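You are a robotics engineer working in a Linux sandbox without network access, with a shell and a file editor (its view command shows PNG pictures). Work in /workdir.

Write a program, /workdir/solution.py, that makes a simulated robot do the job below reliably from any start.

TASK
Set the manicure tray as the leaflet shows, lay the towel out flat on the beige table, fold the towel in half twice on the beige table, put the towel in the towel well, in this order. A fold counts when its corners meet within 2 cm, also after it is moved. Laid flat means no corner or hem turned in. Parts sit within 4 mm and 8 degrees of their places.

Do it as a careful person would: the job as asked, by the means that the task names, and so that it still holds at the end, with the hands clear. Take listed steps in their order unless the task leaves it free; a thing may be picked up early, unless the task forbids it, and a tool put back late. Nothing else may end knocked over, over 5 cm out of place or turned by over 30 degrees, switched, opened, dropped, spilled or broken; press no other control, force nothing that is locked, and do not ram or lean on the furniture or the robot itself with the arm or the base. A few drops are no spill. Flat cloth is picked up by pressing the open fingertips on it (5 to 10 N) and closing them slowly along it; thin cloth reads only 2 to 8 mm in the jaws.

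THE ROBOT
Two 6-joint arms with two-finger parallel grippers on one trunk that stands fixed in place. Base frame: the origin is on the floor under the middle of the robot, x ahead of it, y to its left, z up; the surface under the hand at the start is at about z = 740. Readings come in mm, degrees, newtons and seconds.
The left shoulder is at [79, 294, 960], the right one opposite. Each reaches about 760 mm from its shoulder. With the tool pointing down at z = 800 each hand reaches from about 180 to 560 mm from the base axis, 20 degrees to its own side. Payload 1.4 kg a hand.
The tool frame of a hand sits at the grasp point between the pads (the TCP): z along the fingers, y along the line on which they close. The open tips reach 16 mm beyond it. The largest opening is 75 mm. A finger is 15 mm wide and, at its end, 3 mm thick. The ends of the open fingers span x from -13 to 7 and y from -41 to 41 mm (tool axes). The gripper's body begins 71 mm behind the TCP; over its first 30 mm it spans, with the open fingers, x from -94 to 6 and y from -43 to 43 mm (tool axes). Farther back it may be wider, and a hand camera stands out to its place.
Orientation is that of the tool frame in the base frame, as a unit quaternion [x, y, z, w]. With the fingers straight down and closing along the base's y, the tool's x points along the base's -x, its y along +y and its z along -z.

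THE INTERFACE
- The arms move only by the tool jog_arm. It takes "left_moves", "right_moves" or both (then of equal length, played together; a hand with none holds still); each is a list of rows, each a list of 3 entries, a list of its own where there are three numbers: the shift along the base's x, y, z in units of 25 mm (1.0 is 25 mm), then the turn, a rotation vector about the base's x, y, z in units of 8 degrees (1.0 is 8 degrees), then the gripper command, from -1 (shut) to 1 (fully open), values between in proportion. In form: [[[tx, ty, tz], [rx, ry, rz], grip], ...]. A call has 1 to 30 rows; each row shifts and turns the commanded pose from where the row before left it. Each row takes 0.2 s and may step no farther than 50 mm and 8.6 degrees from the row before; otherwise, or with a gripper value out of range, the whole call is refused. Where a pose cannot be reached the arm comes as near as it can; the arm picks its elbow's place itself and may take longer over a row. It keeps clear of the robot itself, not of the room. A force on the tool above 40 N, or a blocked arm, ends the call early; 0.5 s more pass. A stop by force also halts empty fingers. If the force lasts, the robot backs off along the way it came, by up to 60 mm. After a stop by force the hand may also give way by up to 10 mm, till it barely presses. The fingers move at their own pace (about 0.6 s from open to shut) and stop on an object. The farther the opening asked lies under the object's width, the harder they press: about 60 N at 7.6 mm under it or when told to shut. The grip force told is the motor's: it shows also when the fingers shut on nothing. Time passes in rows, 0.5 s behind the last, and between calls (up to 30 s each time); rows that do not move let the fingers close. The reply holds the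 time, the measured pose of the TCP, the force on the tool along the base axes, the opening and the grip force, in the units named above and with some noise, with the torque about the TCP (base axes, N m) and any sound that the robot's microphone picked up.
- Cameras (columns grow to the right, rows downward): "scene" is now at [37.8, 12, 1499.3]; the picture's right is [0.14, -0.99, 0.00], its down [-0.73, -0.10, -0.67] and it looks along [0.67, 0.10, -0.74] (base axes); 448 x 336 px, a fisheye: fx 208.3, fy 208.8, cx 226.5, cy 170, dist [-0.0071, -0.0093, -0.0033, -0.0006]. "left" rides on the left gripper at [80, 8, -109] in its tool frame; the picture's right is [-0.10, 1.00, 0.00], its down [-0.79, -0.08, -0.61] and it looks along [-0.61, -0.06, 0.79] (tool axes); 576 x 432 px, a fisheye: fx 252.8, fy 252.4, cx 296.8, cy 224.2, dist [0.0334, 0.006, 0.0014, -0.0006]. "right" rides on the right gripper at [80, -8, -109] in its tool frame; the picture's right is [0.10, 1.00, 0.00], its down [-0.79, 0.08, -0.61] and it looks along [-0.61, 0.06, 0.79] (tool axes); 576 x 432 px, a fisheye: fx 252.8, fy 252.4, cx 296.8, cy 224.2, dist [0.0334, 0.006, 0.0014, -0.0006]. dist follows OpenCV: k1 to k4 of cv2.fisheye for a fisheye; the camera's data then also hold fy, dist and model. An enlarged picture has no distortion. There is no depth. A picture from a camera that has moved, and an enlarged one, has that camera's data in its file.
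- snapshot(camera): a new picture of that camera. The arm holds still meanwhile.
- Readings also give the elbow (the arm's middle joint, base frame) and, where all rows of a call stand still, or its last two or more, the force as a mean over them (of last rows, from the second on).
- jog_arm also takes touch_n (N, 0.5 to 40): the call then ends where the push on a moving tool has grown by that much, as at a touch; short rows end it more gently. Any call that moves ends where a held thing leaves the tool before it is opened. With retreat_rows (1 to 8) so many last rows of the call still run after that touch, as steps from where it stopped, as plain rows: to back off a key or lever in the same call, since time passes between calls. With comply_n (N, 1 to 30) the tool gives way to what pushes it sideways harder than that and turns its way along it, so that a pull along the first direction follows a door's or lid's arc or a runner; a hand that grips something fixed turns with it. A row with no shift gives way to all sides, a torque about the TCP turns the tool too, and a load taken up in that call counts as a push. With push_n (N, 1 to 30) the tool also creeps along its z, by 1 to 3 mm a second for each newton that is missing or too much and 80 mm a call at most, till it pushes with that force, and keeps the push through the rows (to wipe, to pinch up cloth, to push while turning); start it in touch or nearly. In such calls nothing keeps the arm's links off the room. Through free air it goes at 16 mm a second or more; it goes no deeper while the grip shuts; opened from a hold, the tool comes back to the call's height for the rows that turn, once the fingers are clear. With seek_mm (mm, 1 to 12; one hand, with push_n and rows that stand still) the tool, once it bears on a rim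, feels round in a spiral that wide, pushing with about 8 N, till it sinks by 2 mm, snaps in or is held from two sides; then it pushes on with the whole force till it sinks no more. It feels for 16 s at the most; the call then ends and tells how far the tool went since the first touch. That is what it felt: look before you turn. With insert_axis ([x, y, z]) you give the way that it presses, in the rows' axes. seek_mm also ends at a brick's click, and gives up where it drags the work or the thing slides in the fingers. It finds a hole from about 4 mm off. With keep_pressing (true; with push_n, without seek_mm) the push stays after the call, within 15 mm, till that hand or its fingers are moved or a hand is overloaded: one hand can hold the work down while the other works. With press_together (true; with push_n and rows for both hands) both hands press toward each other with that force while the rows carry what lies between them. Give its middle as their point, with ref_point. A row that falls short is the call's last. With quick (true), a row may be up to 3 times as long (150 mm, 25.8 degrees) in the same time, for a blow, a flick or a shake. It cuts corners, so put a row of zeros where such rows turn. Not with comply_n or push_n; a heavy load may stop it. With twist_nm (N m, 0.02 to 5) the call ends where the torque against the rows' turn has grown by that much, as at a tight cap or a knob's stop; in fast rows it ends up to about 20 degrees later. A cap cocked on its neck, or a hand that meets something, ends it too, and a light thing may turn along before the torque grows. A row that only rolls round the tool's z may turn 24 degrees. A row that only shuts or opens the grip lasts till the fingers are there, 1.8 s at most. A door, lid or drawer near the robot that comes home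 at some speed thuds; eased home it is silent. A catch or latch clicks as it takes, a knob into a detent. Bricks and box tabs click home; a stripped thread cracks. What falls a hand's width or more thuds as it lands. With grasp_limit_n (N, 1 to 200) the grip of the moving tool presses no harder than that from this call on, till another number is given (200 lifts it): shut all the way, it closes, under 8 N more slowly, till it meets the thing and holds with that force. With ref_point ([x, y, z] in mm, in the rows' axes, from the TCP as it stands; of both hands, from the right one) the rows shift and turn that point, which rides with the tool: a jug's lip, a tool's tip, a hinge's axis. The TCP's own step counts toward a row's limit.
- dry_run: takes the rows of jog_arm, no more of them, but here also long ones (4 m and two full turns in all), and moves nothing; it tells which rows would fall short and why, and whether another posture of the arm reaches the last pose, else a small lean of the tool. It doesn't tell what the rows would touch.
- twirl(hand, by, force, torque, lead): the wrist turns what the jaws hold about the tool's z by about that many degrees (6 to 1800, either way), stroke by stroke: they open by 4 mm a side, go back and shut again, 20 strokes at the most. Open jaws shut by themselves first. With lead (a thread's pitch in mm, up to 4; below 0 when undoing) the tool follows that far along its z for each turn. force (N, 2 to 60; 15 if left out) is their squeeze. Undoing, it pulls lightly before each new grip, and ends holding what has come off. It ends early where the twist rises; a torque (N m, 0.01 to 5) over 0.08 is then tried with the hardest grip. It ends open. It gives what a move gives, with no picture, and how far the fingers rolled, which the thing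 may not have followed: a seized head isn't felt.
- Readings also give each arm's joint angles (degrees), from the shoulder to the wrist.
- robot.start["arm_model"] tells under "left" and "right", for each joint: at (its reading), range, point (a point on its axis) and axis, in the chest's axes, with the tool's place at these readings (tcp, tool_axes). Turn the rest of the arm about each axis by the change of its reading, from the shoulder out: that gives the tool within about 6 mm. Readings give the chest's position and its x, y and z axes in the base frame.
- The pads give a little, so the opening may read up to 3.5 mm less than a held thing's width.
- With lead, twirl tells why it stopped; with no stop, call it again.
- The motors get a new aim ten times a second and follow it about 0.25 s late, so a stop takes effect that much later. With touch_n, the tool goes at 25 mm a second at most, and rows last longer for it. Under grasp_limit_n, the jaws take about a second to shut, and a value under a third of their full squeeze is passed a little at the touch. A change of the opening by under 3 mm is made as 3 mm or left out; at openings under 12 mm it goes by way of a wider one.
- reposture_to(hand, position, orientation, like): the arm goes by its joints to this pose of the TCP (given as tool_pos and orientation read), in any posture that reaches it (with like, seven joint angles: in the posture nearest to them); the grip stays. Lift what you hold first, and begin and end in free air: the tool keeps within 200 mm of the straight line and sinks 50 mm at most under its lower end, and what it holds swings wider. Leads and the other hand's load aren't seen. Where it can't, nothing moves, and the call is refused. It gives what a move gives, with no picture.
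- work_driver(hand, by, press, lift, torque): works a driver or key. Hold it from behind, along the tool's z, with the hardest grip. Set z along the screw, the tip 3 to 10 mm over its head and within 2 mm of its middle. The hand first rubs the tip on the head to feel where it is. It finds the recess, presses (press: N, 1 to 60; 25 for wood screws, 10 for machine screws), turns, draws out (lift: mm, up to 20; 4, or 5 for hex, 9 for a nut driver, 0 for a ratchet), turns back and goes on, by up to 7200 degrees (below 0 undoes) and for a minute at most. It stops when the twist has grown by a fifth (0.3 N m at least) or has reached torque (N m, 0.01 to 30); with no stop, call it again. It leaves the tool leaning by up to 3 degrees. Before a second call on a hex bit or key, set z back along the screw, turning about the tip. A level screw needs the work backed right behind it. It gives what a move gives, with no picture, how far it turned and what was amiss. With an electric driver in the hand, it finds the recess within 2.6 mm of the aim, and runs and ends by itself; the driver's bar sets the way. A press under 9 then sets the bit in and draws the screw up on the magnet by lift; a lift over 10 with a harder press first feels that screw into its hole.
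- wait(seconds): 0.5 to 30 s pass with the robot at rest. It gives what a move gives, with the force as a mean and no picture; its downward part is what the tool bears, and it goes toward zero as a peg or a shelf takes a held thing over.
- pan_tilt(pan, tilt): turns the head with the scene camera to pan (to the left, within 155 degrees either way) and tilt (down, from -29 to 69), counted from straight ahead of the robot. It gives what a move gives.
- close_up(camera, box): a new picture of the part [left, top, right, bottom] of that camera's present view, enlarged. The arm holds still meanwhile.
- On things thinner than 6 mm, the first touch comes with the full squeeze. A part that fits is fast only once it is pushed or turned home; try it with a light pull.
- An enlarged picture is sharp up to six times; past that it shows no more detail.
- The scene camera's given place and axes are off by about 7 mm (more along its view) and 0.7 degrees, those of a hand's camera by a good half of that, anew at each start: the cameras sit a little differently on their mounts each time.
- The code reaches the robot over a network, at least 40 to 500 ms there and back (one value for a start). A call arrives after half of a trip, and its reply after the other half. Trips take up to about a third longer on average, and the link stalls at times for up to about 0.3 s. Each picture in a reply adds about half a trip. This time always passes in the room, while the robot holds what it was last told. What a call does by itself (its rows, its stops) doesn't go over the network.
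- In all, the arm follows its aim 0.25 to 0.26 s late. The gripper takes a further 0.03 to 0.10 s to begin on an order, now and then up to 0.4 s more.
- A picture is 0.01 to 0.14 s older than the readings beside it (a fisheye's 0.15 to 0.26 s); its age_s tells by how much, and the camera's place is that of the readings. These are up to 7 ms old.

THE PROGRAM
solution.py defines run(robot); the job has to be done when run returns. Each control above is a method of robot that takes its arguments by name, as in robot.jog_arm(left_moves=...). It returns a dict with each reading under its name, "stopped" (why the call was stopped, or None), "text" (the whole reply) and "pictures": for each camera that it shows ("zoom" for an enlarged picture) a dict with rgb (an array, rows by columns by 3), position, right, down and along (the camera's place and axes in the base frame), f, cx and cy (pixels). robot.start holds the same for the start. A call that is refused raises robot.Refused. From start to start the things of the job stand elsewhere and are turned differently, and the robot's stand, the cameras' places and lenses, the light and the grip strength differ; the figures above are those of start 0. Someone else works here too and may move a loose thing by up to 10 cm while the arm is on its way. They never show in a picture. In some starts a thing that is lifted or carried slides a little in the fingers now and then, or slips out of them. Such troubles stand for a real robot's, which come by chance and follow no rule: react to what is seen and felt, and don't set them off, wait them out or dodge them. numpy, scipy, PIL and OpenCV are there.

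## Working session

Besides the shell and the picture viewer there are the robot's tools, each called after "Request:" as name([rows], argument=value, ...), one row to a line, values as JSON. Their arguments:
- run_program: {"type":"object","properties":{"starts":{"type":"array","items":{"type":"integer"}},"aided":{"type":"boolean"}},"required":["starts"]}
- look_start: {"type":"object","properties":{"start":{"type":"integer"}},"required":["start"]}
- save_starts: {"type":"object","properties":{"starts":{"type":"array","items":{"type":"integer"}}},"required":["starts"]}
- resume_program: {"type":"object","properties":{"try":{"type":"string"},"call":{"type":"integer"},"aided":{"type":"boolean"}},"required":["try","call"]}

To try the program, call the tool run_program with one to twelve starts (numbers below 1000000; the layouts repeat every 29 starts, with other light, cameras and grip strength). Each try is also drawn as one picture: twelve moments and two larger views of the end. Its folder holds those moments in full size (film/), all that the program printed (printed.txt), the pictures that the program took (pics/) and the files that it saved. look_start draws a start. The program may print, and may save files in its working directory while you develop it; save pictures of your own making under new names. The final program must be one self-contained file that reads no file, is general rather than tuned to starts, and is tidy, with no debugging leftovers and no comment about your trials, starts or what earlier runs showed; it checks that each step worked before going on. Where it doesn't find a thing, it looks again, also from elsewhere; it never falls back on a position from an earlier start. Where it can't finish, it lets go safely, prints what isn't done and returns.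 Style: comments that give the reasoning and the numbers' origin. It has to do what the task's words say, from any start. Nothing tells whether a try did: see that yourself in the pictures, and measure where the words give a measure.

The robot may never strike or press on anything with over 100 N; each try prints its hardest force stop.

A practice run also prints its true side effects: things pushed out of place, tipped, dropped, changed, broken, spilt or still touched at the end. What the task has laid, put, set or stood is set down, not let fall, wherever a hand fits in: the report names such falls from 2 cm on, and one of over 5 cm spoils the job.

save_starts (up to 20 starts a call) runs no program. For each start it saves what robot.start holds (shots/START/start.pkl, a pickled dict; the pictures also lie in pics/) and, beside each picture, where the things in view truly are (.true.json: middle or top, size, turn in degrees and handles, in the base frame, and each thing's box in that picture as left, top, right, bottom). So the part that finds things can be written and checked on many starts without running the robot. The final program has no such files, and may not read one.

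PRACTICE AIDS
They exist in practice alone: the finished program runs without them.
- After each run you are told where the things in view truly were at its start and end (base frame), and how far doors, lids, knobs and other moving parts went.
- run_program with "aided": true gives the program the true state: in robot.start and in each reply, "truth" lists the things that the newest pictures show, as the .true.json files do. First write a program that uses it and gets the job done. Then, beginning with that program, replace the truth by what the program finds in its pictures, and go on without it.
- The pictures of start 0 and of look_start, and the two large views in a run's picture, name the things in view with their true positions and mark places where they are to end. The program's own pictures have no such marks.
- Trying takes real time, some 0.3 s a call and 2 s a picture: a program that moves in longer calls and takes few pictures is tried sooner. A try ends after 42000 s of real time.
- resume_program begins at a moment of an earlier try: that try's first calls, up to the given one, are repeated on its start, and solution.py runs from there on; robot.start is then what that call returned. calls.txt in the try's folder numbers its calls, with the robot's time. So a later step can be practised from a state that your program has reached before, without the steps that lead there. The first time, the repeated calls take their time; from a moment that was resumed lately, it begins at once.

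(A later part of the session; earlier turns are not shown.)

```bash
cd /workdir && cat src/m_cloth.py; cat exp22.py
```

```text
CLOTH_Z = TABLE_Z + 4.0                         # the top of one layer
LAYER = 3.0                                     # one layer's thickness under a finger


class Pinch:
    """Where the hand stands as it closes on cloth.

    On a heap (no layers given) both fingers close on xy. At a hem the inner finger
    pins the layers at xy while the outer one sweeps along the table and pushes them up."""

    def __init__(self, xy, inward, yaw, pitch, opening, layers):
        self.xy, self.inward, self.opening, self.layers = np.array(xy[:2]), inward, opening, layers
        self.yaw, self.pitch, self.R, self.edge = yaw, pitch, tool_R(yaw, pitch), np.clip(0.6 * pitch - 3, -9, 6)
        self.hold = np.array([self.edge, 0.0, 13.0])        # where the cloth leaves the fingers (tool axes)
        self.cost = self.askew = 0.0

    def pose(self, width):
        # The hand leans so that both fingers bear, till the cloth has buckled up between them.
        width = max(width, 5.0 + 2 * LAYER * self.layers)
        turn = rot(np.cross(self.inward, UP) * math.asin(LAYER * self.layers / max(width, 0.6 * self.opening)))
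        middle = at(self.xy, TABLE_Z + LAYER * max(self.layers, 1)) - turn @ self.inward * width / 2 * (self.layers > 0)
        return middle - turn @ self.R @ [self.edge, 0, TIP], turn @ self.R

    def hover(self):
        p, R = self.pose(self.opening)
        return p + 45 * UP, R

    def turned(self, inward):
        """The tool's axes once the cloth is turned, lying level, to run along inward."""
        return rz(direction(inward) - direction(self.inward) + self.askew) @ self.R

    def closing(self, inward):
        return direction(self.turned(inward)[:, 1])


class Postures:
    """Ways for an arm to hold cloth at about one point, with their costs."""

    def __init__(self, points, axes, joints, gaps, cost=None, shapes=None):
        self.points, self.axes, self.joints, self.gaps, self.cost, self.shapes = points, axes, joints, gaps, cost, shapes


class Carriage:
    """The postures in which an arm can hold cloth along a way, and the best run through them."""

    PITCH, ROLL, SPIN = combinations([-20, -10, 0, 12, 25, 38, 50, 62, 75, 90], [-40, -25, -12, 0, 12, 25, 40], range(-108, 109, 18))
    # Where the hand has no room, the cloth may be held this far off the way.
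    DODGES = np.array([[0, 0, 0], [0, 15, 8], [0, -15, 0], [0, 0, 25], [-30, 10, 0], [0, 15, 45], [-60, 15, 10], [0, 0, 75]], float)

    LEANS = np.array([ry(a) @ rx(b) for a in (-30, -20, -10, 0, 10, 20, 30) for b in (-12, 0, 12)])

    def __init__(self, room, arm, pinch, points, inward, level):
        self.layers = [Postures(points[:1], arm.pose()[1][None], arm.joints()[None], room.gaps_to_things(arm, [arm.joints()], 10.0)[0])]
        hold, wanted = pinch.hold, pinch.R if inward is None else pinch.turned(inward)
        for k, point in enumerate(points[1:], 1):
            R = np.vstack([tool_R(arm.heading(point), self.PITCH, self.ROLL) @ rz(self.SPIN), wanted @ self.LEANS])
            # Jaws that end turned against the cloth, or that slant it, leave it twisted.
            late = (k / (len(points) - 1)) ** 4
            slant, turn = np.degrees(np.arccos(np.clip(R[:, 2] @ wanted[2], -1, 1))), wrap(direction(R[..., 1]) - direction(wanted[:, 1]))
            awkward = (0, late, 1)[level] * 0.025 * slant ** 2 + (inward is not None) * late * (0.02 * turn ** 2 + 0.5 * (level > 0) * np.abs(turn))
            found = []
            for dodge in self.DODGES:
                joints = arm.inverse(point + dodge - R @ hold, R)
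                # Only postures that the arm can get to from the last point are worth testing.
                some = (arm.margin(joints) > 3) & (spatial.distance.cdist(joints, self.layers[-1].joints, "chebyshev").min(1) < 45)
                if some.any():
                    gaps, (centres, radii) = room.gaps_to_things(arm, joints[some], 10.0)
                    cost = awkward[some] + strain(arm, joints[some]) + nearness(gaps) + (0.4 + 0.6 * late) * np.linalg.norm(dodge)
                    best = np.argsort(cost)[:400]
                    found.append((np.tile(point + dodge, (len(best), 1)), R[some][best], joints[some][best], gaps[best],
                                  cost[best], centres[:, best].swapaxes(0, 1)))
                    if cost.min() < 25 + 0.7 * np.linalg.norm(dodge):
                        break
            if not found:
                raise NoWay("the cloth cannot be carried so far")
            *columns, centres = map(np.concatenate, zip(*found))
            self.layers.append(Postures(*columns, (centres.swapaxes(0, 1), radii)))
        self.keys = self.shapes = None

    def choose(self, others=None, caution=0.0):
        """Picks tool axes that change little and keep clear of the other arm's shapes."""
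        best, backs = np.zeros(1), []
        for k, (last, layer) in enumerate(zip(self.layers, self.layers[1:])):
            turn = np.arccos(np.clip((layer.axes.reshape(-1, 9) @ last.axes.reshape(-1, 9).T - 1) / 2, -1, 1))
            # The camera, 150 mm from the cloth, must not swing farther than there is room at both ends.
            swing = np.clip(150 * turn - np.clip(layer.gaps[:, None], 8, None) - np.clip(last.gaps, 8, None), 0, None)
            total = (best + 0.008 * np.degrees(turn) ** 2 + 0.05 * swing ** 2
                     + 0.002 * spatial.distance.cdist(layer.joints, last.joints, "sqeuclidean"))
            best = total.min(1) + layer.cost + (nearness(gaps_between(layer.shapes, others[k]) - caution) if others else 0)
            backs.append(total.argmin(1))
        k, self.keys, self.shapes = best.argmin(), [], []
        for layer, back in zip(self.layers[:0:-1], backs[::-1]):
            self.keys.insert(0, (layer.points[k], layer.axes[k]))
            self.shapes.insert(0, (layer.shapes[0][:, k], layer.shapes[1]))
            k = back[k]
        self.keys.insert(0, (self.layers[0].points[0], self.layers[0].axes[0]))


class ClothHands:
    """Pinching, carrying and letting go of cloth with one hand or both."""

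    def __init__(self, rig):
        self.rig, self.room = rig, rig.room
        self.held = {}                          # the pinch of each arm that holds cloth

    def pinches(self, arm, xy, inward, opening, layers=0, give=40, end=None, beside=()):
        """The ways to pinch at xy, closing within give degrees of inward, the best first.

        With end, (place, inward), the wrist must also have room to turn the cloth that way;
        beside are the shapes of the other arm where that is to come."""
        found = []
        for off, sense, pitch in zip(*combinations(range(-give, give + 1, 10), (-90, 90), (-30, -20, -10, 0, 10, 20, 30, 38, 44, 49))):
            way = rz(off) @ at(inward, 0)
            pinch = Pinch(xy, way, direction(way) + sense, pitch, opening, layers)
            pinch.askew, pinch.cost = off, 16 * (off / max(give, 1)) ** 2 + 0.012 * pitch ** 2 * (1.5 if pitch < 0 else 1)
            if end:
                pinch.cost += min(0.1 * max(abs(wrap(pinch.closing(end[1]) - 90 - arm.heading(end[0]))) - 95, 0) ** 2, 120)
            found.append(pinch)
        costs = np.array([pinch.cost for pinch in found])
        for width, poses in ((opening, [p.hover() for p in found]), (opening, [p.pose(opening) for p in found]),
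                             (10.0, [p.pose(10.0) for p in found])):
            joints = arm.inverse(*map(np.array, zip(*poses)))
            costs[arm.margin(joints) < 2] = np.inf
            some = costs < 300
            if some.any():
                gaps, shapes = self.room.gaps_to_things(arm, joints[some], width)
                for other in [self.room.other_arm(arm), *beside]:
                    gaps = np.minimum(gaps, gaps_between(shapes, other))
                costs[some] += (nearness(gaps) + strain(arm, joints[some])) / 3
        for pinch, cost in zip(found, costs):
            pinch.cost = cost
        return [found[k] for k in np.argsort(costs) if costs[k] < 300]

    def take(self, arm, xy, inward, opening, layers=0, give=40, end=None, beside=(), check=None):
        """Pinches the cloth; jaws that stay empty try again, wider and deeper.

        A heap looks longer than it is by its height's shadow, so there they try nearer to the head."""
        for more in (0.0, 7.0, 14.0):
            ways = self.pinches(arm, xy + more * (inward if layers else -3 * unit(xy)), inward, min(opening + more, 75.0), layers, give, end, beside)
            for pinch in ways[:2] + ways[3::4][:4]:
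                try:
                    down = [arm.inverse(*pinch.pose(mm)) for mm in (pinch.opening, 10.0)]
                    self.room.travel(arm, arm.inverse(*pinch.hover()), pinch.opening, then=down)
                    break
                except NoWay:
                    continue
            else:
                raise Trouble("the %s hand cannot get at the cloth" % arm.hand)
            if check and not more:
                check()
            self.held[arm] = pinch
            if self.pinch(arm, pinch) > EMPTY + 0.5:
                return pinch
            self.let_go({arm: np.zeros(2)}, 30.0)
        raise Trouble("the %s hand got no cloth" % arm.hand)

    def pinch(self, arm, pinch):
        """Presses the open tips on the cloth and closes them slowly; returns what the jaws read."""
        p, R = pinch.pose(pinch.opening)
        arm.through([(p + 12 * UP, R)], step=12.0)
        arm.settle(p + 12 * UP, R, mm=1.5, tries=2)
        way = arm.commands(arm.solve(line([arm.pose(), (p, R)], 4.0)))
        push = arm.pressing([0, 0, -max(6.0, 3.5 + pinch.layers)])
        widths = list(np.arange(pinch.opening - 4, 4, -4.0)) + [0.0] * 3
        closing = arm.commands(arm.solve([pinch.pose(mm) for mm in widths]), arm.inverse(p, R))
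        try:
            drive({arm: (way + [way[-1] + push * k for k in (0.5, 1, 1)] + [q + push for q in closing],
                         [grip_for(mm) for mm in [pinch.opening] * (3 + len(way)) + widths])}, grasp_limit_n=200)
        except Trouble:
            if arm.opening >= EMPTY:
                raise
        return arm.opening

    def holding(self, arm):
        p, R = arm.pose()
        return p + R @ self.held[arm].hold

    def plan_carry(self, ways, spacing, step, inward, level):
        """True joint angles for each row, {arm: joints}, that take the cloth along its ways."""
        points = {arm: np.vstack([self.holding(arm), way]) for arm, way in ways.items()}
        length = np.max([np.linalg.norm(np.diff(p, axis=0), axis=1) for p in points.values()], 0)
        marks = np.concatenate([[0.0]] + [k + np.linspace(0, 1, int(mm / spacing) + 2)[1:] for k, mm in enumerate(length)])
        runs = {arm: Carriage(self.room, arm, self.held[arm], np.array([np.interp(marks, np.arange(len(p)), c) for c in p.T]).T,
                              inward and inward[arm], level) for arm, p in points.items()}
        first, second = list(runs.values())[0], list(runs.values())[-1]
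        if first is second:
            first.choose([self.room.other_arm(*ways)] * len(marks), self.room.caution)
        else:
            # Each arm in turn makes the best of where the other has chosen to be.
            second.choose()
            for one, other in ((first, second), (second, first)) * 2:
                one.choose(other.shapes, self.room.caution)
        keys = {arm: run.keys for arm, run in runs.items()}
        rows = np.max([[max(mm / step, deg / 6.0, 0.5) for mm, deg in map(pose_gap, way[:-1], way[1:])] for way in keys.values()], 0)
        ends = np.r_[0, np.cumsum(rows)]
        # Speed rises over the first three rows and falls over the last three, so that the cloth swings little.
        count = int(ends[-1]) + 4
        speed = np.minimum(1, np.minimum(np.arange(count) + 1, count - np.arange(count)) / 4)
        times = np.interp(np.cumsum(speed) / speed.sum() * ends[-1], ends, np.arange(len(ends)))
        poses = {arm: [between(way[k], way[k + 1], t - k) for t in times for k in [min(int(t), len(way) - 2)]] for arm, way in keys.items()}
        return {arm: arm.solve([(p - R @ self.held[arm].hold, R) for p, R in way]) for arm, way in poses.items()}

    def carry(self, ways, step=20.0, inward=None, level=0, still=2, exact=False):
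        """Takes the held cloth through points, {arm: points}, the hands in step with each other.

        With inward, {arm: direction}, the hands turn the cloth so; with level 1 it ends level, with 2 it stays so.
        With exact, nothing moves unless they can end within 18 mm and 15 degrees of what is asked."""
        for caution, spacing in ((0.0, 65.0), (10.0, 40.0), (24.0, 28.0)):
            with self.room.careful(caution):
                joints = self.plan_carry(ways, spacing, step, inward, level)
            gaps = [self.room.gaps_to_things(arm, [arm.joints()] + way, 10.0)[0] for arm, way in joints.items()]
            if all(g.min() > min(g[0], 6.0) - 5 for g in gaps) and allowed(joints):
                break
        else:
            raise NoWay("no clear way to carry the cloth")
        for arm, way in joints.items() if exact else ():
            (p, R), pinch = arm.forward(way[-1]), self.held[arm]
            if np.linalg.norm(p + R @ pinch.hold - ways[arm][-1]) > 18 or abs(wrap(direction(R[:, 1]) - pinch.closing(inward[arm]))) > 15:
                raise NoWay("the hand cannot bring the cloth there")
        commands = {arm: arm.commands(way) for arm, way in joints.items()}
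        drive({arm: (way + way[-1:] * still, [arm.grip] * (len(way) + still)) for arm, way in commands.items()})
        if min(arm.opening for arm in ways) < EMPTY:
            raise Trouble("the cloth slipped out")

    def let_go(self, ways, opening=50.0, wipe=0.0):
        """Opens with the inner finger at rest, then wipes the hem outward and rises; {arm: outward}."""
        plans = {}
        for arm, outward in ways.items():
            p, R = arm.pose()
            out = at(outward, 0)
            spread = (opening - arm.opening) / 2 * abs(R[:, 1] @ out)
            offsets = [out * spread * t for t in (0.2, 0.5, 0.8, 1, 1)] + [out * (spread + wipe * t) + 8 * UP for t in (0, 0.33, 0.66, 1)]
            offsets += [offsets[-1] + mm * UP for mm in (10, 25, 45)]
            joints = [arm.joints()]
            least = min(self.room.gaps(arm, joints, opening)[0] - 1, 12.0)
            for d in offsets:
                # Where a thing or a joint's limit is in the way, the hand only rises.
                here = arm.forward(joints[-1])[0]
                for q in (arm.inverse(p + d, R), arm.inverse(at(here, p[2] + d[2]), R), joints[-1]):
                    if arm.margin(q) > 0 and self.room.gaps(arm, [q], opening)[0] > least:
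                        break
                joints.append(q)
            widths = arm.opening + (opening - arm.opening) * np.minimum(1, np.arange(1, len(joints)) / 3.5)
            plans[arm] = arm.commands(joints[1:]), [grip_for(mm) for mm in widths]
            self.held.pop(arm, None)
        drive(plans)
def run(robot):
    robot=Counted(robot); tx=tuple(int(v) for v in robot.truth['manicure tray']['centre'][:2]); rig=load_cal(robot); true_solids(rig,robot); T=Towel(rig); tell_stops(rig); spy(robot,T,False); F=Folding(T); watch(robot,T)
    print('site',T.site.origin,direction(T.site.ahead),'fold',F.side,F.site.origin,direction(F.site.ahead),rig.front,rig.side)
    if tx==(430,-27):
        def second_fold(o):
            for vec,force in (((-10,0),2),((10,0),2),((0,10),2),((0,-10),4),((-10,0),4)):
                m,ah,(l,w)=o.rectangle(); slide(T,m+(35-l/2)*ah,np.array(vec,float),force); T.last='fold slid'; o=T.look()
            raise SystemError('end')
        F.second_fold=second_fold
    elif tx==(427,31):
        def put_in_well(o):
            for vec,force in (((0,10),2),((0,-10),2),((10,0),2),((0,10),4)):
                m,ah,(l,w)=o.rectangle(); slide(T,m+(40-l/2)*ah-(w/2-40)*left_of(ah),np.array(vec,float),force,14); T.last='fold slid'; o=T.look()
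            raise SystemError('end')
        F.put_in_well=put_in_well
    else: capped(T,8)
    try: F.finish(); print('DONE')
    except (Trouble,SystemError) as e: print('TROUBLE',e)
```

```bash
cd /workdir && cat src/n_towel.py
```

```text
TOWEL_LONG, TOWEL_SHORT = 332.0, 260.0
DEPTH, INSET = 40.0, 15.0                       # a corner is pinned this far behind its hem and from its side
HANG = TOWEL_LONG - DEPTH
# Let go from this height, a pinched loop springs open; on the table it would stay as a wave or roll under.
DROP = 34.0
LEFT_SHOULDER, RIGHT_SHOULDER = np.array([60.0, 300.0]), np.array([60.0, -300.0])


class Outline:
    """The towel's outline on the table, in mm, with its pointed places."""

    def __init__(self, points):
        self.points = points                    # 1 mm apart, anticlockwise
        self.area = abs(cv2.contourArea(points.astype(np.float32)))
        self.middle = points.mean(0)

    def angles(self, span):
        """The inner angle at each point between the points span mm before and after it."""
        back, on = np.roll(self.points, span, 0) - self.points, np.roll(self.points, -span, 0) - self.points
        return np.degrees(np.arctan2(on[:, 0] * back[:, 1] - on[:, 1] * back[:, 0], (on * back).sum(1))) % 360

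    def tips(self):
        sharp = self.angles(6) + self.angles(10) + self.angles(18)
        least = sharp == ndimage.minimum_filter1d(sharp, 41, mode="wrap")
        return [Tip(self, k) for k in np.nonzero(least & (self.angles(10) < 140))[0]]

    def farthest(self, xy):
        return Tip(self, np.linalg.norm(self.points - xy, axis=1).argmax())

    def nearest(self, xy):
        return np.linalg.norm(self.points - xy, axis=1).argmin()

    def edge_hold(self, k):
        """A hold on a straight side, where one layer lies or two."""
        inward = left_of(unit(self.points[(k + 25) % len(self.points)] - self.points[k - 25]))
        return self.points[k] + DEPTH * inward, inward, DEPTH + 14, 1.5, 20

    def stretch(self, first, last):
        """The points from one index on to another."""
        return self.points[np.arange(first, first + (last - first) % len(self.points) + 1) % len(self.points)]

    def rectangle(self):
        """Middle, the axis nearest to the base's x, and the sizes along and across it."""
        middle, sizes, turn = cv2.minAreaRect(self.points.astype(np.float32))
        swap = abs(wrap(turn, 180)) > 45
        return np.array(middle), rz(wrap(turn, 90))[:2, 0], np.array(sizes[::-1] if swap else sizes)


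class Tip:
    """A pointed place on an outline. It is crisp if two straight hems meet there squarely."""

    def __init__(self, outline, index):
        self.index, self.xy = index, outline.points[index]
        before, after = outline.stretch(index - 45, index - 8), outline.stretch(index + 8, index + 45)
        self.inward = unit(unit(before[20] - self.xy) + unit(after[-21] - self.xy))
        if self.inward @ left_of(after[0] - before[-1]) < 0:
            self.inward = -self.inward
        self.hems = ways = unit(before[:10].mean(0) - before[-10:].mean(0)), unit(after[-10:].mean(0) - after[:10].mean(0))
        self.angle = math.degrees(math.acos(np.clip(ways[0] @ ways[1], -1, 1)))
        blunt = max(abs((self.xy - side.mean(0)) @ left_of(way)) for side, way in zip((before, after), ways))
        self.crisp = bool(abs(self.angle - 90) < 17 and blunt < 5)


class Hem:
    """A stretch of an outline that may be a hem, and the ways to hold each of its ends.

    A crisp corner or a straight side is one layer. Any other place may be turned under, so two
    are taken there. A hold is (inset from the end, place, inward, opening, layers, give)."""

    def __init__(self, outline, first, last):
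        self.length = np.linalg.norm(last.xy - first.xy)
        along = (last.xy - first.xy) / self.length
        self.inward, self.ends, corners = left_of(along), [], []
        bow = np.abs((outline.stretch(first.index, last.index) - first.xy) @ self.inward).max()
        for tip, way, (own_way, own_inward) in ((first, along, first.hems[::-1]), (last, -along, last.hems)):
            corners.append(tip.crisp and own_way @ way > 0.7)
            if corners[-1]:
                holds = [(mm, tip.xy + DEPTH * own_inward + mm * own_way, own_inward, DEPTH + 14, 1, 30) for mm in (INSET, 30, 48)]
            elif tip.angle < 140:
                crosswise = left_of(tip.inward) * np.sign(left_of(tip.inward) @ self.inward)
                holds = [(30, tip.xy + 30 * self.inward + 30 * way, self.inward, 64.0, 2, 30)]
                holds += [(mm, tip.xy + mm * tip.inward, crosswise, 48.0, 0, 90) for mm in (28, 50)]
            else:
                depth, layers = (DEPTH, 1) if bow < 7 else (27, 2)
                holds = [(mm, tip.xy + depth * self.inward + mm * way, self.inward, 56.0, layers, 30) for mm in (0, 25)]
            self.ends.append(holds)
        # The right hand takes the end that is nearer to it.
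        self.sense = 1 if np.linalg.norm(first.xy - RIGHT_SHOULDER) > np.linalg.norm(last.xy - RIGHT_SHOULDER) else -1
        self.ends, corners, self.crisp = self.ends[::-self.sense], corners[::-self.sense], sum(corners)
        self.whole = self.crisp == 2 and self.length > TOWEL_SHORT - 28
        # A wavy hem is up to a twelfth longer than it looks. Cloth that is left over hangs beyond the end that is no corner.
        self.cloth = TOWEL_SHORT + 4 if self.whole else min(self.length * (1 + min(bow, 12) / 150), TOWEL_SHORT)
        self.start = (TOWEL_SHORT - self.cloth) * (1 - corners[0] + corners[1]) / 2
        # The free hem comes to lie toward the robot; sides that face elsewhere are more likely folds.
        self.cost = bow + 0.2 * abs(self.length - TOWEL_SHORT) + 30 * (2 - self.crisp) + 8 * (1 - self.inward[0])
        self.holds = self.across = self.beside = None


def hems_of(outline):
    """The likely hems, the best first: between two tips, or from one tip along a side.

    A side is followed for as long as it is straight. In a heap it is followed for 195 mm:
    that is well short of the hem's other corner, where the next hem lies beneath."""
    tips, count = [tip for tip in outline.tips() if tip.angle < 125], len(outline.points)
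    pairs = [(a, b) for a in tips for b in tips
             if 150 < np.linalg.norm(a.xy - b.xy) < TOWEL_SHORT + (22 if a.crisp and b.crisp else -25)]
    for tip in tips:
        for sense in (1, -1):
            onward = (tip.index + sense * np.arange(count // 2)) % count
            side = outline.points[onward] - tip.xy
            far = np.maximum.accumulate(np.linalg.norm(side, axis=1))
            straight = [k for k in range(115, 246, 10) if tip.crisp and k < len(side)
                        and np.abs(side[:k] @ left_of(unit(side[k]))).max() < 6]
            for k in {k - 15 for k in straight[-1:]} | {(far > 195).argmax()} - {0}:
                pairs.append((tip, Tip(outline, onward[k]))[::sense])
    hems = [Hem(outline, a, b) for a, b in pairs if (b.index - a.index) % count < np.linalg.norm(a.xy - b.xy) + 90]
    return sorted(hems, key=lambda hem: hem.cost)


class Site:
    """A place for the flat towel: its near right corner, and the ways along and across it."""

    def __init__(self, origin, ahead):
        self.origin, self.ahead, self.left = np.array(origin), np.array(ahead), left_of(ahead)

    def at(self, along, across):
        return self.origin + along * self.ahead + across * self.left

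    def reach(self, radius):
        """How far along the right hem the right hand gets, within this radius of its shoulder."""
        d = self.at(0, INSET) - RIGHT_SHOULDER
        return math.sqrt(max(radius ** 2 - (d @ self.left) ** 2, 0.0)) - d @ self.ahead


def sites(rig, length):
    """Sites between the tray and the wall with their costs, the best first.

    They are turned so that the right hand reaches along all of one: it gets 740 mm from its
    shoulder in the air, and 650 mm on the table."""
    x, y, turn = combinations(np.arange(230, 365, 10.0), np.arange(0, 340, 8.0), np.arange(-20, 11, 5.0))
    axes, origin = rz(turn), np.c_[x, y, np.full(len(x), CLOTH_Z)]

    def place(along, across):
        return origin + along * axes[..., 0] + across * axes[..., 1]

    border = np.array([place(u, 0) for u in range(0, length + 1, 30)] + [place(u, v) for u in (0, length) for v in range(0, 261, 52)])
    things = np.min([solid.distance(border) for name, solid in rig.room.solids.items() if name != "wall"], (0, 1))
    front, wall = border[..., 0].min(0) - rig.front, rig.side - border[..., 1].max(0)
    short = [(740 - np.linalg.norm(place(length, INSET)[:, :2] - RIGHT_SHOULDER, axis=1), 1.0), (things - 30, 0.4), (front - 28, 0.5),
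             (630 - np.linalg.norm(place(DEPTH, INSET)[:, :2] - RIGHT_SHOULDER, axis=1), 2.0), (wall - 50, np.where(x < rig.front + 215, 1.0, 0.3)),
             (things - 10, 20.0), (front - 12, 5.0), (wall - 10, 5.0), (x - 245, 0.3), (-turn, 0.5 * (length > TOWEL_LONG))]
    cost = 0.3 * np.abs(turn) + 0.05 * x + 0.01 * y - sum(weight * np.minimum(room, 0) for room, weight in short)
    return [(cost[k], Site(origin[k, :2], axes[k, :2, 0])) for k in np.argsort(cost)[:200]]


class Towel:
    def __init__(self, rig):
        self.rig, self.hands = rig, ClothHands(rig)
        self.left, self.right = rig.arms["left"], rig.arms["right"]
        self.site = sites(rig, 360)[0][1]
        self.patch = None

    @staticmethod
    def purple(rgb, table):
        c = log_colour(rgb) - table
        return np.minimum(c[..., 2] - c[..., 1], 3 * (c[..., 0] - c[..., 1]) + 0.3)

    def look(self, z=CLOTH_Z - 1):
        self.rig.rest_both()
        return self.see(z)

    def rough_plan(self):
        return Plan(self.rig.overview(), (100, -700), (950, 640), CLOTH_Z, 4.0)

    def see(self, z=CLOTH_Z - 1):
        rig, plan = self.rig, self.rough_plan()
        self.patch = self.purple(plan.rgb, rig.table_colour()) > 0.25
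        rough = self.outline(plan, rig.table_colour()).points
        low, high = rough.min(0) - 25, rough.max(0) + 25
        view = rig.close_view(np.array([[x, y, CLOTH_Z] for x in (low[0], high[0]) for y in (low[1], high[1])]), 0)
        self.plan = Plan(view, low, high, z, 0.7)
        return self.outline(self.plan, rig.table_colour())

    def still_there(self):
        """Raises if over 15 square cm of purple now show more than 16 mm from where it was seen."""
        now = self.purple(self.rough_plan().rgb, self.rig.table_colour()) > 0.4
        if (ndimage.binary_opening(now, iterations=2) & ~ndimage.binary_dilation(self.patch, iterations=4)).sum() > 95:
            raise Trouble("the towel has been moved")

    def outline(self, plan, table):
        """The outline of the largest purple patch, drawn half way between its colour and the table's."""
        score = cv2.GaussianBlur(self.purple(plan.rgb, table) * plan.seen, (0, 0), 0.8)
        level = 0.5 * np.median(score[score > 0.3]) if (score > 0.3).any() else 1.0
        rings = cv2.findContours((score > level).astype(np.uint8), cv2.RETR_EXTERNAL, cv2.CHAIN_APPROX_NONE)[0]
        ring = max(rings, key=cv2.contourArea, default=None)
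        if ring is None or cv2.contourArea(ring) * plan.mm ** 2 < 2000:
            raise Trouble("the towel is not in view")
        ring = ring[:, 0] if cv2.contourArea(ring, oriented=True) > 0 else ring[::-1, 0]
        ring = ndimage.gaussian_filter1d(plan.to_mm(ring), 1.2, axis=0, mode="wrap")
        along = np.r_[0, np.cumsum(np.linalg.norm(np.diff(np.vstack([ring, ring[:1]]), axis=0), axis=1))]
        return Outline(np.array([np.interp(np.arange(0, along[-1]), along[:-1], c, period=along[-1]) for c in ring.T]).T)

    def is_flat(self, outline):
        sizes = np.sort(outline.rectangle()[2])
        return (sum(tip.crisp for tip in outline.tips()) == 4 and outline.area > 0.92 * sizes.prod()
                and outline.area > 0.955 * TOWEL_LONG * TOWEL_SHORT)

    def plan_hem(self, hem, site=None):
        """Picks a hold for each hand such that both fit at once; tells whether there is such a pair."""
        site, hands = site or self.site, self.hands
        goals = [(site.at(150, across), hem.sense * site.ahead) for across in (INSET, TOWEL_SHORT - INSET)]
        best = np.inf
        for right_inset, *right in hem.ends[0]:
            # The best pinch at each pitch: the steeper ones leave the left hand more room.
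            for pinch in list({way.pitch: way for way in hands.pinches(self.right, *right, goals[0])[::-1]}.values())[::-1]:
                joints = [self.right.inverse(*pose) for pose in (pinch.hover(), pinch.pose(10.0))]
                centres, radii = arm_shapes(self.right, joints, pinch.opening)
                shapes = [(centres[:, k], radii + 3) for k in (0, 1)]
                for left_inset, *left in hem.ends[1]:
                    # Each mm of cloth that hangs beyond a hand counts like one of crowding.
                    cost = pinch.cost + 2 * (right_inset + left_inset)
                    ways = hands.pinches(self.left, *left, goals[1], shapes) if cost + 8 < best else []
                    if ways and cost + ways[0].cost < best:
                        best, hem.beside = cost + ways[0].cost, shapes
                        hem.holds = {self.right: (*right, goals[0]), self.left: (*left, goals[1])}
                        hem.across = {self.right: hem.start + right_inset, self.left: hem.start + hem.cloth - left_inset}
        return best < np.inf

    def take_hem(self, hem):
        self.hands.take(self.left, *hem.holds[self.left], hem.beside, self.still_there)
        self.hands.take(self.right, *hem.holds[self.right], check=self.still_there)
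        self.hands.carry({arm: [self.hands.holding(arm) + 60 * UP] for arm in hem.holds}, 22)

    def tip_hold(self, tip, depths=(28, 45, 65)):
        """How the left hand can take a tip, or None: a crisp one along its middle line, a bunched one from both sides."""
        holds = [(tip.xy + 50 * tip.inward, tip.inward, 60.0, 1, 30)] * tip.crisp
        holds += [(tip.xy + depth * tip.inward, left_of(tip.inward), 48.0, 0, 70) for depth in depths]
        return next((hold for hold in holds if self.hands.pinches(self.left, *hold)), None)

    def carry_hem(self, hem, way, step, level=0, still=2, site=None):
        """Both hands take the held hem through points given as (along the site, height)."""
        site = site or self.site
        ways = {arm: np.array([at(site.at(along, hem.across[arm]), TABLE_Z + height)
                               for along, height in way]) for arm in (self.right, self.left)}
        # High up, the left hand has to pass the window sill.
        high = (ways[self.left][:, 2] > 900) & (ways[self.left][:, 0] < self.rig.front + 290)
        ways[self.left][high, 1] = np.minimum(ways[self.left][high, 1], self.rig.side - 66)
        self.hands.carry(ways, step, {arm: hem.sense * site.ahead for arm in ways}, level, still)

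    def lay_toward(self, hem):
        """Hangs the towel from a short hem and lays it toward the robot, dragging it a little to smooth it."""
        self.take_hem(hem)
        far = min(HANG + 95, self.site.reach(738))
        self.carry_hem(hem, [(far / 2, HANG + 55), (far, HANG + 40)], 24, still=4)
        self.carry_hem(hem, [(far - 5, HANG + 10), (far - 150, HANG - 55), (DEPTH + 55, 70), (DEPTH - 6, DROP)], 16, 1)
        self.hands.let_go({self.right: -self.site.ahead, self.left: -self.site.ahead})

    def turn_over(self, hem):
        """Hangs the towel from a short hem and lays it away from the robot: the free hem comes to lie near.

        The way falls slowly at first, so that the free hem trails and is not overrun."""
        self.take_hem(hem)
        self.carry_hem(hem, [(40, HANG + 60), (-20, HANG + 60)], 24, still=4)
        far, end = min(HANG + 20, self.site.reach(730)), min(HANG + 20, self.site.reach(675))
        self.carry_hem(hem, [(-10, HANG + 25), (180, HANG - 50), (far, max(60, HANG + 60 - far)), (end, 16)], 16, 1)
        self.hands.let_go({self.right: self.site.ahead, self.left: self.site.ahead}, 40.0)

    def pull(self, hold, way, turn):
        """The left hand drags the towel along the table by one hold, and turns with it."""
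        arm, inward = self.left, rz(turn)[:2, :2] @ hold[1]
        self.hands.take(arm, *hold, check=self.still_there)
        start = self.hands.holding(arm)[:2]
        self.hands.carry({arm: [at(start + 15 * unit(way), TABLE_Z + 22), at(start + way, TABLE_Z + DROP)]}, 14, {arm: inward}, 1)
        self.hands.let_go({arm: -inward * (hold[3] > 0)})

    def crowding(self, points, room, front):
        """By how many mm these points (any number of sets) lack so much room to things, and to the table's front."""
        rig, raised = self.rig, np.concatenate([points, np.full_like(points[..., :1], CLOTH_Z)], -1)
        things = np.min([solid.distance(raised) for solid in rig.room.solids.values()], 0)
        return np.maximum(np.maximum(room - things, rig.front + front - points[..., 0]), 0).max(-1)

    def out_of_reach(self, ends):
        """Roughly by how many mm two hands fail to get at these pairs of points."""
        ends = np.stack([ends, ends[..., ::-1, :]])
        right, left = ends[..., 0, :], ends[..., 1, :]
        lacks = [np.linalg.norm(right - RIGHT_SHOULDER, axis=-1) - 590, np.linalg.norm(left - LEFT_SHOULDER, axis=-1) - 560,
                 255 - np.linalg.norm(left - LEFT_SHOULDER, axis=-1), 285 - ends[..., 0].min(-1),
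                 2 * (np.abs(wrap(direction(left - right) - 65)) - 45)]
        return (np.maximum(lacks, 0).sum(0) + 2.5 * self.crowding(ends, 60, 55)).min(0)

    def plan_shift(self, outline, hem):
        """The pull that brings the hem best within reach of both hands, or None.

        A heap is pulled by the hem itself, so that this stays in the open, and the hem's other end
        trails. A towel that is spread out slides as one sheet from any edge: then the point that
        trails is its centre of percussion."""
        ends = np.array([end[0][1] for end in hem.ends])
        holds = [(hold[1:], other) for end, other in zip(hem.ends, ends[::-1]) for hold in end[:2]]
        if outline.area > 0.55 * TOWEL_LONG * TOWEL_SHORT:
            gyration = np.mean(np.sum((outline.points - outline.middle) ** 2, 1)) / 2
            holds = [hold for hold, _ in holds] + [outline.edge_hold(k) for k in np.nonzero(outline.angles(45) > 160)[0][::35]]
            holds = [(hold, outline.middle - r * gyration / (r @ r)) for hold in holds for r in [hold[0] - outline.middle]]
        askew, length = combinations(np.arange(-60, 61, 10.0), np.arange(30, 201, 15.0))
        best = self.out_of_reach(ends) + 0.5 * self.crowding(outline.points[::20], 15, 15) - 5, None
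        for hold, trailing in holds:
            lever = hold[0] - trailing
            ways = length[:, None] * (rz(askew)[:, :2, :2] @ unit(lever))
            turns = askew - 2 * np.degrees(np.arctan(np.tan(np.radians(askew / 2)) * np.exp(-length / np.linalg.norm(lever))))
            moved = (hold[0] + ways)[:, None] + (np.vstack([ends, hold[0], outline.points[::20]]) - hold[0]) @ rz(-turns)[:, :2, :2]
            cost = (self.out_of_reach(moved[:, :2]) + self.crowding(moved[:, 2:3], 60, 45) + 0.5 * self.crowding(moved[:, 3:], 15, 15)
                    + np.maximum(np.linalg.norm(moved[:, 2] - LEFT_SHOULDER, axis=1) - 600, 0) + 0.06 * length + 0.1 * np.abs(askew))
            k = cost.argmin()
            ways_in = cost[k] < best[0] and self.hands.pinches(self.left, *hold)
            if ways_in and cost[k] + 0.1 * ways_in[0].cost < best[0]:
                best = cost[k] + 0.1 * ways_in[0].cost, (hold, ways[k], turns[k])
        return best[1]

    def shift(self, *pull):
        self.pull(*pull)

    def smooth(self, outline):
        """Drags a towel that is nearly flat by one short hem: waves and rolled hems behind it run out.

        It goes away from the robot if it lies near, else back to the site."""
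        middle, ahead, (length, _) = outline.rectangle()
        short = self.site.at(length / 2 + 20, TOWEL_SHORT / 2) - middle
        way = short if short @ ahead < -45 else ahead * np.clip(2 * (TOWEL_LONG - length) + 60, 70, 130)
        self.pull(outline.edge_hold(outline.nearest(middle + ahead * np.sign(way @ ahead) * length / 2)), way, 0.0)

    def draw_out(self, outline, turn):
        """Hangs the towel from one point and lays it toward the robot: its farthest corner trails.

        Crisp and far tips go first: a fold opens only from its crease, which lies on the far side.
        Each turn takes another tip, so that the same heap does not come back."""
        arm, site = self.left, self.site
        tips = sorted(outline.tips() + [outline.farthest(outline.middle)], key=lambda tip: -tip.xy[0] - 400 * tip.crisp)
        holds = [hold for hold in map(self.tip_hold, tips[:4]) if hold] + [(outline.middle, site.left, 60.0, 0, 90)]
        self.hands.take(arm, *holds[turn % len(holds)], check=self.still_there)
        start, far, end = self.hands.holding(arm), site.at(min(520, 765 - site.origin[0]), 150), site.at(50, 65)
        self.hands.carry({arm: [start + 60 * UP, at((start[:2] + far) / 2, 1080), at(far, 1160)]}, 28, still=4)
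        self.hands.carry({arm: [at(far + (end - far) * 0.33, 1050), at(site.at(75, 70), 775), at(end, 758)]}, 22)
        self.hands.let_go({arm: -site.ahead}, 40.0, 12.0)

    def next_step(self, outline, done, folded):
        """What the towel's outline allows next, and with what; done are the steps so far, None for a failed one."""
        hems = [hem for hem in hems_of(outline) if hem.cost < 120][:6]
        stuck = done[-2:] == [None] * 2 or [step for step in done if step != self.shift][-4:] == [self.turn_over] * 4 or folded
        length, width = outline.rectangle()[2]
        if (outline.area > 0.8 * TOWEL_LONG * TOWEL_SHORT and length > width and not self.is_flat(outline)
                and (done[-1:] == [self.lay_toward] or done[-2:] == [self.lay_toward, self.smooth])):
            return self.smooth, (outline,)
        # A far better hem that is out of reach is worth dragging the towel for, three times at most.
        pull = None if stuck or done[-3:] == [self.shift] * 3 else False
        for hem in hems * (not stuck):
            if hem.cost > hems[0].cost + 22 and pull is False:
                pull = self.plan_shift(outline, hems[0])
                if pull:
                    return self.shift, pull
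            if self.plan_hem(hem):
                ready = hem.whole and hem.sense > 0 and done[-2:] != [self.lay_toward] * 2
                return self.lay_toward if ready else self.turn_over, (hem,)
        pull = hems and pull is False and self.plan_shift(outline, hems[0])
        if pull:
            return self.shift, pull
        return self.draw_out, (outline, done.count(self.draw_out) + done.count(None) // 3)

    def put_down(self, trouble):
        """After a mishap: lowers what is still held on to the table, and lets go."""
        print("Towel:", trouble)
        for arm in list(self.hands.held):
            if arm.opening < EMPTY:
                self.hands.let_go({arm: np.zeros(2)}, 40.0)
        held = list(self.hands.held)
        if held and max(self.hands.holding(arm)[2] for arm in held) > TABLE_Z + 40:
            if len(held) == 2:
                self.hands.let_go({held.pop(held.index(self.right)): np.zeros(2)}, 40.0)
            arm, end = held[0], self.site.at(60, 90 if held[0] is self.left else 30)
            self.rig.go_rest("right" if arm is self.left else "left")
            height = self.hands.holding(arm)[2] - TABLE_Z
            far = end + self.site.ahead * min(height, 200)
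            self.hands.carry({arm: [at(far, TABLE_Z + max(height, 60)), at(end, TABLE_Z + 20)]}, 20)
        if held:
            self.hands.let_go({arm: np.zeros(2) for arm in held}, 40.0)
```

```bash
cd /workdir && cat src/o_fold.py; cat tools/rows.py; cat lg.sh
```

```text
# Outlines (length and width) between which the corners of a fold can meet within 2 cm. True
# folds measure 172 by 268 and 180 by 140, with the layers' thickness and the tubes at the creases.
FOLDED = {1: ((160, 255), (186, 286)), 2: ((160, 122), (198, 158))}
INNER_SHIFT, EDGE_DEPTH = 10.0, 44.0


class Folding:
    """Folds the flat towel twice and puts it in the well.

    Each flap is let go a little above the layer under it: there the pinched loop springs
    open freely, while on the cloth it would stay as a wave or drag that layer along."""

    def __init__(self, towel):
        self.towel, self.rig, self.hands, self.arm = towel, towel.rig, towel.hands, towel.left
        R, p = tray_pose(self.rig.tray)
        self.well, self.to_holes = (p + R @ at(WELL_CENTRE, 0))[:2], R[:2, 1]
        self.side, self.site = self.choose_site()

    def edge_hold(self, side, middle, ahead, length, width):
        """Where the second fold takes the left edge (side 1) or the right one: both layers, near its middle."""
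        outward = side * left_of(ahead)
        return middle + (70 - length / 2) * ahead + (width / 2 - EDGE_DEPTH) * outward, -outward, EDGE_DEPTH + 14, 2, 10

    def choose_site(self):
        """The side at which the second fold starts, and a site with room for that even if the towel lands 12 mm off."""
        best = np.inf, 1, self.towel.site
        for cost, site in sites(self.rig, 210):
            for side in (1, -1):
                total = cost
                for off in (12, 0):
                    ways = total < best[0] and self.hands.pinches(self.arm, *self.edge_hold(side, site.at(100, 130 + side * off), site.ahead, 172, 266))
                    total += 0.12 * ways[0].cost if ways else 50 if off else np.inf
                best = min(best, (total, side, site), key=lambda choice: choice[0])
        return best[1:]

    def is_folded(self, outline, times):
        sizes, (low, high) = outline.rectangle()[2], FOLDED[times]
        return (sizes > low).all() and (sizes < high).all() and outline.area > 0.86 * sizes.prod()

    def beyond_well(self, outline):
        """By how many mm the outline passes the well's rim."""
        return (np.abs((outline.points - self.well) @ np.c_[left_of(self.to_holes), self.to_holes]) - WELL_HALF).max()

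    def first_fold(self, hem):
        """Hangs the towel from its near hem, lays its lower half down, and brings the held hem back to the free one."""
        towel, site = self.towel, self.site
        towel.take_hem(hem)
        towel.carry_hem(hem, [(40, HANG + 45), (-10, HANG + 45)], 24, still=4, site=site)
        # The way goes a little too far at first, so that the free hem is drawn out flat.
        towel.carry_hem(hem, [(0, HANG + 10), (120, HANG - 45), (225, 122), (205, 132)], 14, 1, site=site)
        tips = [tip.xy for tip in towel.see().tips() if tip.crisp]
        right, left = (min(tips, key=lambda xy: np.linalg.norm(xy - site.at(15, across)), default=site.origin) for across in (0, TOWEL_SHORT))
        if abs(np.linalg.norm(left - right) - TOWEL_SHORT) > 20:
            raise Trouble("the free hem has not come down flat")
        across = unit(left - right)
        # In the second fold the inner layer needs 20 mm less cloth, so it is laid toward the side that stays.
        landed = Site((right + left - across * TOWEL_SHORT) / 2 - (self.side * INNER_SHIFT + 6) * across, -left_of(across))
        towel.carry_hem(hem, [(166, 130), (104, 86), (DEPTH - 6, DROP)], 10, 1, site=landed)
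        self.hands.let_go({arm: -landed.ahead for arm in hem.holds})

    def second_fold(self, outline):
        """Takes both layers at a side edge, near their corners, and lays them over on the other edge."""
        middle, ahead, (length, width) = outline.rectangle()
        hold = self.edge_hold(self.side, middle, ahead, length, width)
        outward, reach = -hold[1], width / 2 - EDGE_DEPTH
        near = hold[0] - reach * outward
        self.hands.take(self.arm, *hold, check=self.towel.still_there)
        # Up and down at about 45 degrees the flap hangs slack and pulls at nothing.
        way = [(0.8 * reach, 0, 30), (0, 2, reach + 14), (3 - 0.55 * reach, 3, 0.45 * reach + 30), (9 - reach, 4, 44)]
        self.hands.carry({self.arm: [at(near + s * outward + k * ahead, TABLE_Z + z) for s, k, z in way]}, 10, {self.arm: -outward}, 2)
        self.hands.let_go({self.arm: -outward})

    def put_in_well(self, outline):
        """Carries the towel by its four hems, which keeps them in place, and draws it in over a rim so that it trails."""
        arm, hands, floor = self.arm, self.hands, TABLE_Z + TRAY_FLOOR
        middle, ahead, (length, _) = outline.rectangle()
        hold, hang, lengthwise = length / 2 - 58, length - 58, left_of(self.to_holes)
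        pinch = hands.take(arm, middle - hold * ahead, ahead, 73.0, 4.7, 10, check=self.towel.still_there)
        over = middle + (0.6 * hang - hold) * ahead
        hands.carry({arm: [at(middle + (10 - hold) * ahead, TABLE_Z + 50), at(over, TABLE_Z + hang + 15), at(over, 1000)]}, 14, {arm: ahead}, 2)
        for lead in sorted((lengthwise, -lengthwise), key=lambda way: abs(wrap(pinch.closing(-way) - 90 - arm.heading(self.well)))):
            way = [at(self.well + (hold + s) * lead, z) for s, z in
                   ((-200, 1000), (-200, floor + hang + 50), (-130, floor + 125), (-55, floor + 72), (0, floor + 36))]
            try:
                hands.carry({arm: way}, 12, {arm: -lead}, 2, exact=True)
                return hands.let_go({arm: lead})
            except NoWay:
                continue
        hands.carry({arm: [at(over, TABLE_Z + hang + 50), at(middle - (hold + 20) * ahead, TABLE_Z + 36)]}, 12, {arm: ahead}, 2)
        hands.let_go({arm: -ahead})
        raise Trouble("the hand finds no way into the well")

    def finish(self):
        """Looks, and takes the step that what it sees calls for, till the towel is in the well."""
        towel, done, folds = self.towel, [], 0
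        for _ in range(26):
            if done[-1:] == [self.put_in_well]:
                beyond = self.beyond_well(towel.look(TABLE_Z + 22))
                if beyond > 12:
                    raise Trouble("the towel lies %.0f mm over the well's rim" % beyond)
                return
            outline = towel.look()
            if folds and self.is_folded(outline, folds) and done[-3:] != [None] * 3:
                step, arguments = self.second_fold if folds == 1 else self.put_in_well, (outline,)
            else:
                step, arguments = towel.next_step(outline, done, folds > 0)
                folds = 0
                if step == towel.lay_toward and towel.is_flat(outline) and towel.plan_hem(*arguments, self.site):
                    step = self.first_fold
            try:
                towel.last = step.__name__
                step(*arguments)
                done.append(step)
                folds += step in (self.first_fold, self.second_fold)
            except Trouble as trouble:
                done.append(None)
                towel.put_down(trouble)
        raise Trouble("the towel would not lie flat and fold")
# rows.py out height run-prefix [starts]: one row of own pictures for each start
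import sys,glob,cv2,numpy as np
out,h,pre=sys.argv[1],int(sys.argv[2]),sys.argv[3]; rows=[]
ds=[f'/workdir/runs/{pre}_start{s}' for s in sys.argv[4:]] or sorted(glob.glob(f'/workdir/runs/{pre}_*'))
for d in ds:
    ims=[cv2.imread(f) for f in sorted(glob.glob(d+'/t*.png'))]
    if not ims: continue
    ims=[cv2.resize(i,None,fx=min(h/400,h/i.shape[0]),fy=min(h/400,h/i.shape[0]),interpolation=cv2.INTER_AREA) for i in ims]
    r=np.hstack([np.pad(i,((0,h-i.shape[0]),(0,3),(0,0))) for i in ims]); cv2.putText(r,d.split('start')[1],(2,h-5),0,.6,(0,255,255),2); rows.append(r)
w=max(r.shape[1] for r in rows); cv2.imwrite(out,np.vstack([np.pad(r,((0,0),(0,w-r.shape[1]),(0,0))) for r in rows]))
#!/bin/bash
# lg.sh [grep -v pattern] [starts]: short logs of the latest batch
cd /workdir; n=$(ls runs | tail -1 | cut -c1-3); date; X=${1:-'^ pinch'}; shift; for d in $(if [ $# = 0 ]; then ls -d runs/${n}_*; else for s in $@; do echo runs/${n}_start$s; done; fi); do echo "== $d"; grep -v '^DBG' $d/log.txt | sed -E 's/ \[\[.*\]\] open/ open/; s/ sides \[[^]]*\]//; s/, /,/g; s/ call [0-9]+//' | grep -Ev "$X" | cut -c1-${W:-200}; grep -A30 Traceback $d/printed.txt | tail -4; done
```

```bash
cd /workdir && ls runs | sed 's/_start.*//' | sort | uniq -c | tail -22 | tr '\n' ' '; for s in 0 11 16 19 25 26; do echo "== $s"; grep -v "^ pinch" runs/044_start$s/log.txt | sed -E 's/ \[\[.*\]\] open/ open/; s/ sides \[[^]]*\]//; s/, /,/g; s/ call [0-9]+//' | cut -c1-220; done; python tools/rows.py v/m.png 200 044
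```

```text
      1 031       1 032       1 033       1 034       1 035       1 036       6 037       1 038       1 039       1 040       1 041       1 042       1 043      12 044      12 045      12 046      12 047       6 048       6 049      12 050      12 051      12 052 == 0
site [250. 160.] 0.0 fold -1 [250. 192.] 0.0 214.0 518.0
None t 9 open 0.28 top 810.0 area 247 rect [282. 127.]
turn_over t 81 open 0.81 top 761.0 area 702 rect [277. 262.]
lay_toward t 158 open 1.0 top 750.0 area 873 rect [341. 263.]
first_fold t 237 open 0.53 top 764.0 area 459 rect [176. 284.]
   GAPS [246. 269.  17.  25. 233. 257.] [[10,269],[-8,24],[0,0],[-1,257]] [751 746 743 743]
DBG resync left (np.float64(10.586574211884665),2.1705380466386837)
second_fold t 273 open 0.27 top 779.0 area 237 rect [179. 151.]
   GAPS [11.  4. 14. 14. 20. 18.] [[9,11],[3,20],[14,11],[0,0]] [751 775 775 743]
put_in_well t 320 open 0.27 top 782.0 area 230 rect [141. 174.]
   GAPS [11.  4. 12. 10. 15.  8.] [[-11,5],[-14,-6],[-8,2],[0,0]] [753 767 769 749]
DONE
== 11
DBG resync right (np.float64(10.414886787712256),2.687598812277915)
site [250. 240.] -10.0 fold 1 [350. 224.] -10.0 208.0 531.0
None t 10 open 0.29 top 809.0 area 247 rect [272. 129.]
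DBG resync left (np.float64(9.11002434311543),1.9123572256250643)
turn_over t 88 open 0.77 top 757.0 area 661 rect [259. 265.]
lay_toward t 168 open 1.0 top 749.0 area 863 rect [340. 265.]
first_fold t 248 open 0.52 top 768.0 area 436 rect [171. 270.]
   GAPS [249. 243.  15.   7. 264. 258.] [[-4,243],[3,-6],[0,0],[-4,258]] [750 758 743 744]
second_fold t 284 open 0.27 top 774.0 area 239 rect [180. 142.]
   GAPS [ 6.  2.  8.  8. 13.  8.] [[1,-2],[1,-8],[0,0],[7,4]] [762 749 743 768]
put_in_well t 329 open 0.27 top 781.0 area 229 rect [181. 137.]
   GAPS [ 9.  3.  7. 11. 15.  4.] [[0,-3],[5,-10],[0,0],[0,4]] [760 754 749 771]
DONE
== 16
DBG resync right (np.float64(11.324167903299875),2.5764589440539196)
site [250. 176.] 0.0 fold -1 [250. 176.] 0.0 204.0 534.0
None t 10 open 0.28 top 806.0 area 238 rect [281. 122.]
turn_over t 95 open 0.81 top 762.0 area 718 rect [280. 274.]
lay_toward t 168 open 0.99 top 750.0 area 868 rect [340. 264.]
first_fold t 246 open 0.52 top 760.0 area 448 rect [172. 273.]
   GAPS [252. 264.   7.  13. 245. 257.] [[1,264],[-4,12],[0,0],[0,257]] [751 750 743 743]
second_fold t 278 open 0.28 top 774.0 area 240 rect [182. 145.]
   GAPS [13.  7.  7. 14. 19.  9.] [[0,7],[4,19],[7,5],[0,0]] [749 762 767 743]
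put_in_well t 324 open 0.28 top 778.0 area 228 rect [142. 172.]
   GAPS [11.  8.  8. 16. 19. 10.] [[-6,4],[-16,10],[-1,10],[0,0]] [755 767 772 749]
DONE
== 19
DBG resync right (np.float64(12.359877940742296),2.8365822429617222)
site [250. 144.] 0.0 fold 1 [250. 136.] 0.0 210.0 527.0
None t 12 open 0.29 top 808.0 area 257 rect [282. 127.]
turn_over t 105 open 0.82 top 761.0 area 719 rect [298. 260.]
lay_toward t 184 open 1.0 top 749.0 area 871 rect [342. 262.]
first_fold t 274 open 0.52 top 761.0 area 447 rect [174. 272.]
   GAPS [251. 243.  14.  11. 265. 257.] [[-1,243],[6,-8],[0,0],[-3,257]] [751 749 743 745]
second_fold t 313 open 0.27 top 776.0 area 236 rect [184. 138.]
   GAPS [1. 9. 8. 9. 8. 4.] [[2,-8],[3,-8],[0,0],[4,0]] [758 747 743 764]
put_in_well t 360 open 0.28 top 777.0 area 229 rect [138. 173.]
   GAPS [ 0. 16. 10. 16. 10.  6.] [[16,3],[16,3],[0,0],[6,-1]] [762 752 749 770]
DONE
== 25
DBG resync right (np.float64(12.41092370801521),2.535858354906761)
site [280. 160.] 0.0 fold -1 [290. 160.] 0.0 262.0 472.0
None t 10 open 0.29 top 808.0 area 266 rect [290. 129.]
DBG resync right (np.float64(9.778476787094357),2.032932746034326)
turn_over t 92 open 0.79 top 763.0 area 698 rect [283. 266.]
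DBG resync right (np.float64(9.889884936565457),1.7749543680392166)
lay_toward t 171 open 0.99 top 759.0 area 855 rect [338. 268.]
shift t 200 open 0.98 top 751.0 area 855 rect [339. 263.]
DBG resync right (np.float64(9.874392398707002),1.9652843836884213)
first_fold t 291 open 0.52 top 759.0 area 450 rect [174. 277.]
   GAPS [254. 264.   7.  10. 247. 257.] [[2,264],[-1,10],[0,0],[3,257]] [750 749 743 743]
second_fold t 326 open 0.27 top 788.0 area 238 rect [174. 163.]
   GAPS [36. 22.  8. 24. 42. 24.] [[-3,7],[14,39],[18,16],[0,0]] [749 759 762 743]
draw_out t 370 open 0.33 top 801.0 area 292 rect [264. 167.]
DBG resync right (np.float64(9.747516225275996),2.1412553283318516)
turn_over t 470 open 0.26 top 789.0 area 224 rect [193. 160.]
TROUBLE cap
== 26
DBG resync right (np.float64(11.884785713224485),2.6009565598312467)
site [250. 176.] 0.0 fold -1 [250. 176.] 0.0 192.0 535.0
None t 11 open 0.28 top 808.0 area 255 rect [281. 127.]
turn_over t 97 open 0.84 top 760.0 area 741 rect [292. 262.]
DBG resync right (np.float64(9.315441761670826),2.1203870402197085)
lay_toward t 175 open 0.98 top 759.0 area 846 rect [339. 266.]
shift t 207 open 0.99 top 757.0 area 852 rect [340. 263.]
shift t 239 open 0.92 top 770.0 area 790 rect [341. 262.]
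draw_out t 291 open 0.66 top 793.0 area 581 rect [339. 239.]
turn_over t 378 open 0.56 top 770.0 area 507 rect [208. 314.]
shift t 412 open 0.57 top 769.0 area 514 rect [205. 323.]
TROUBLE cap
```

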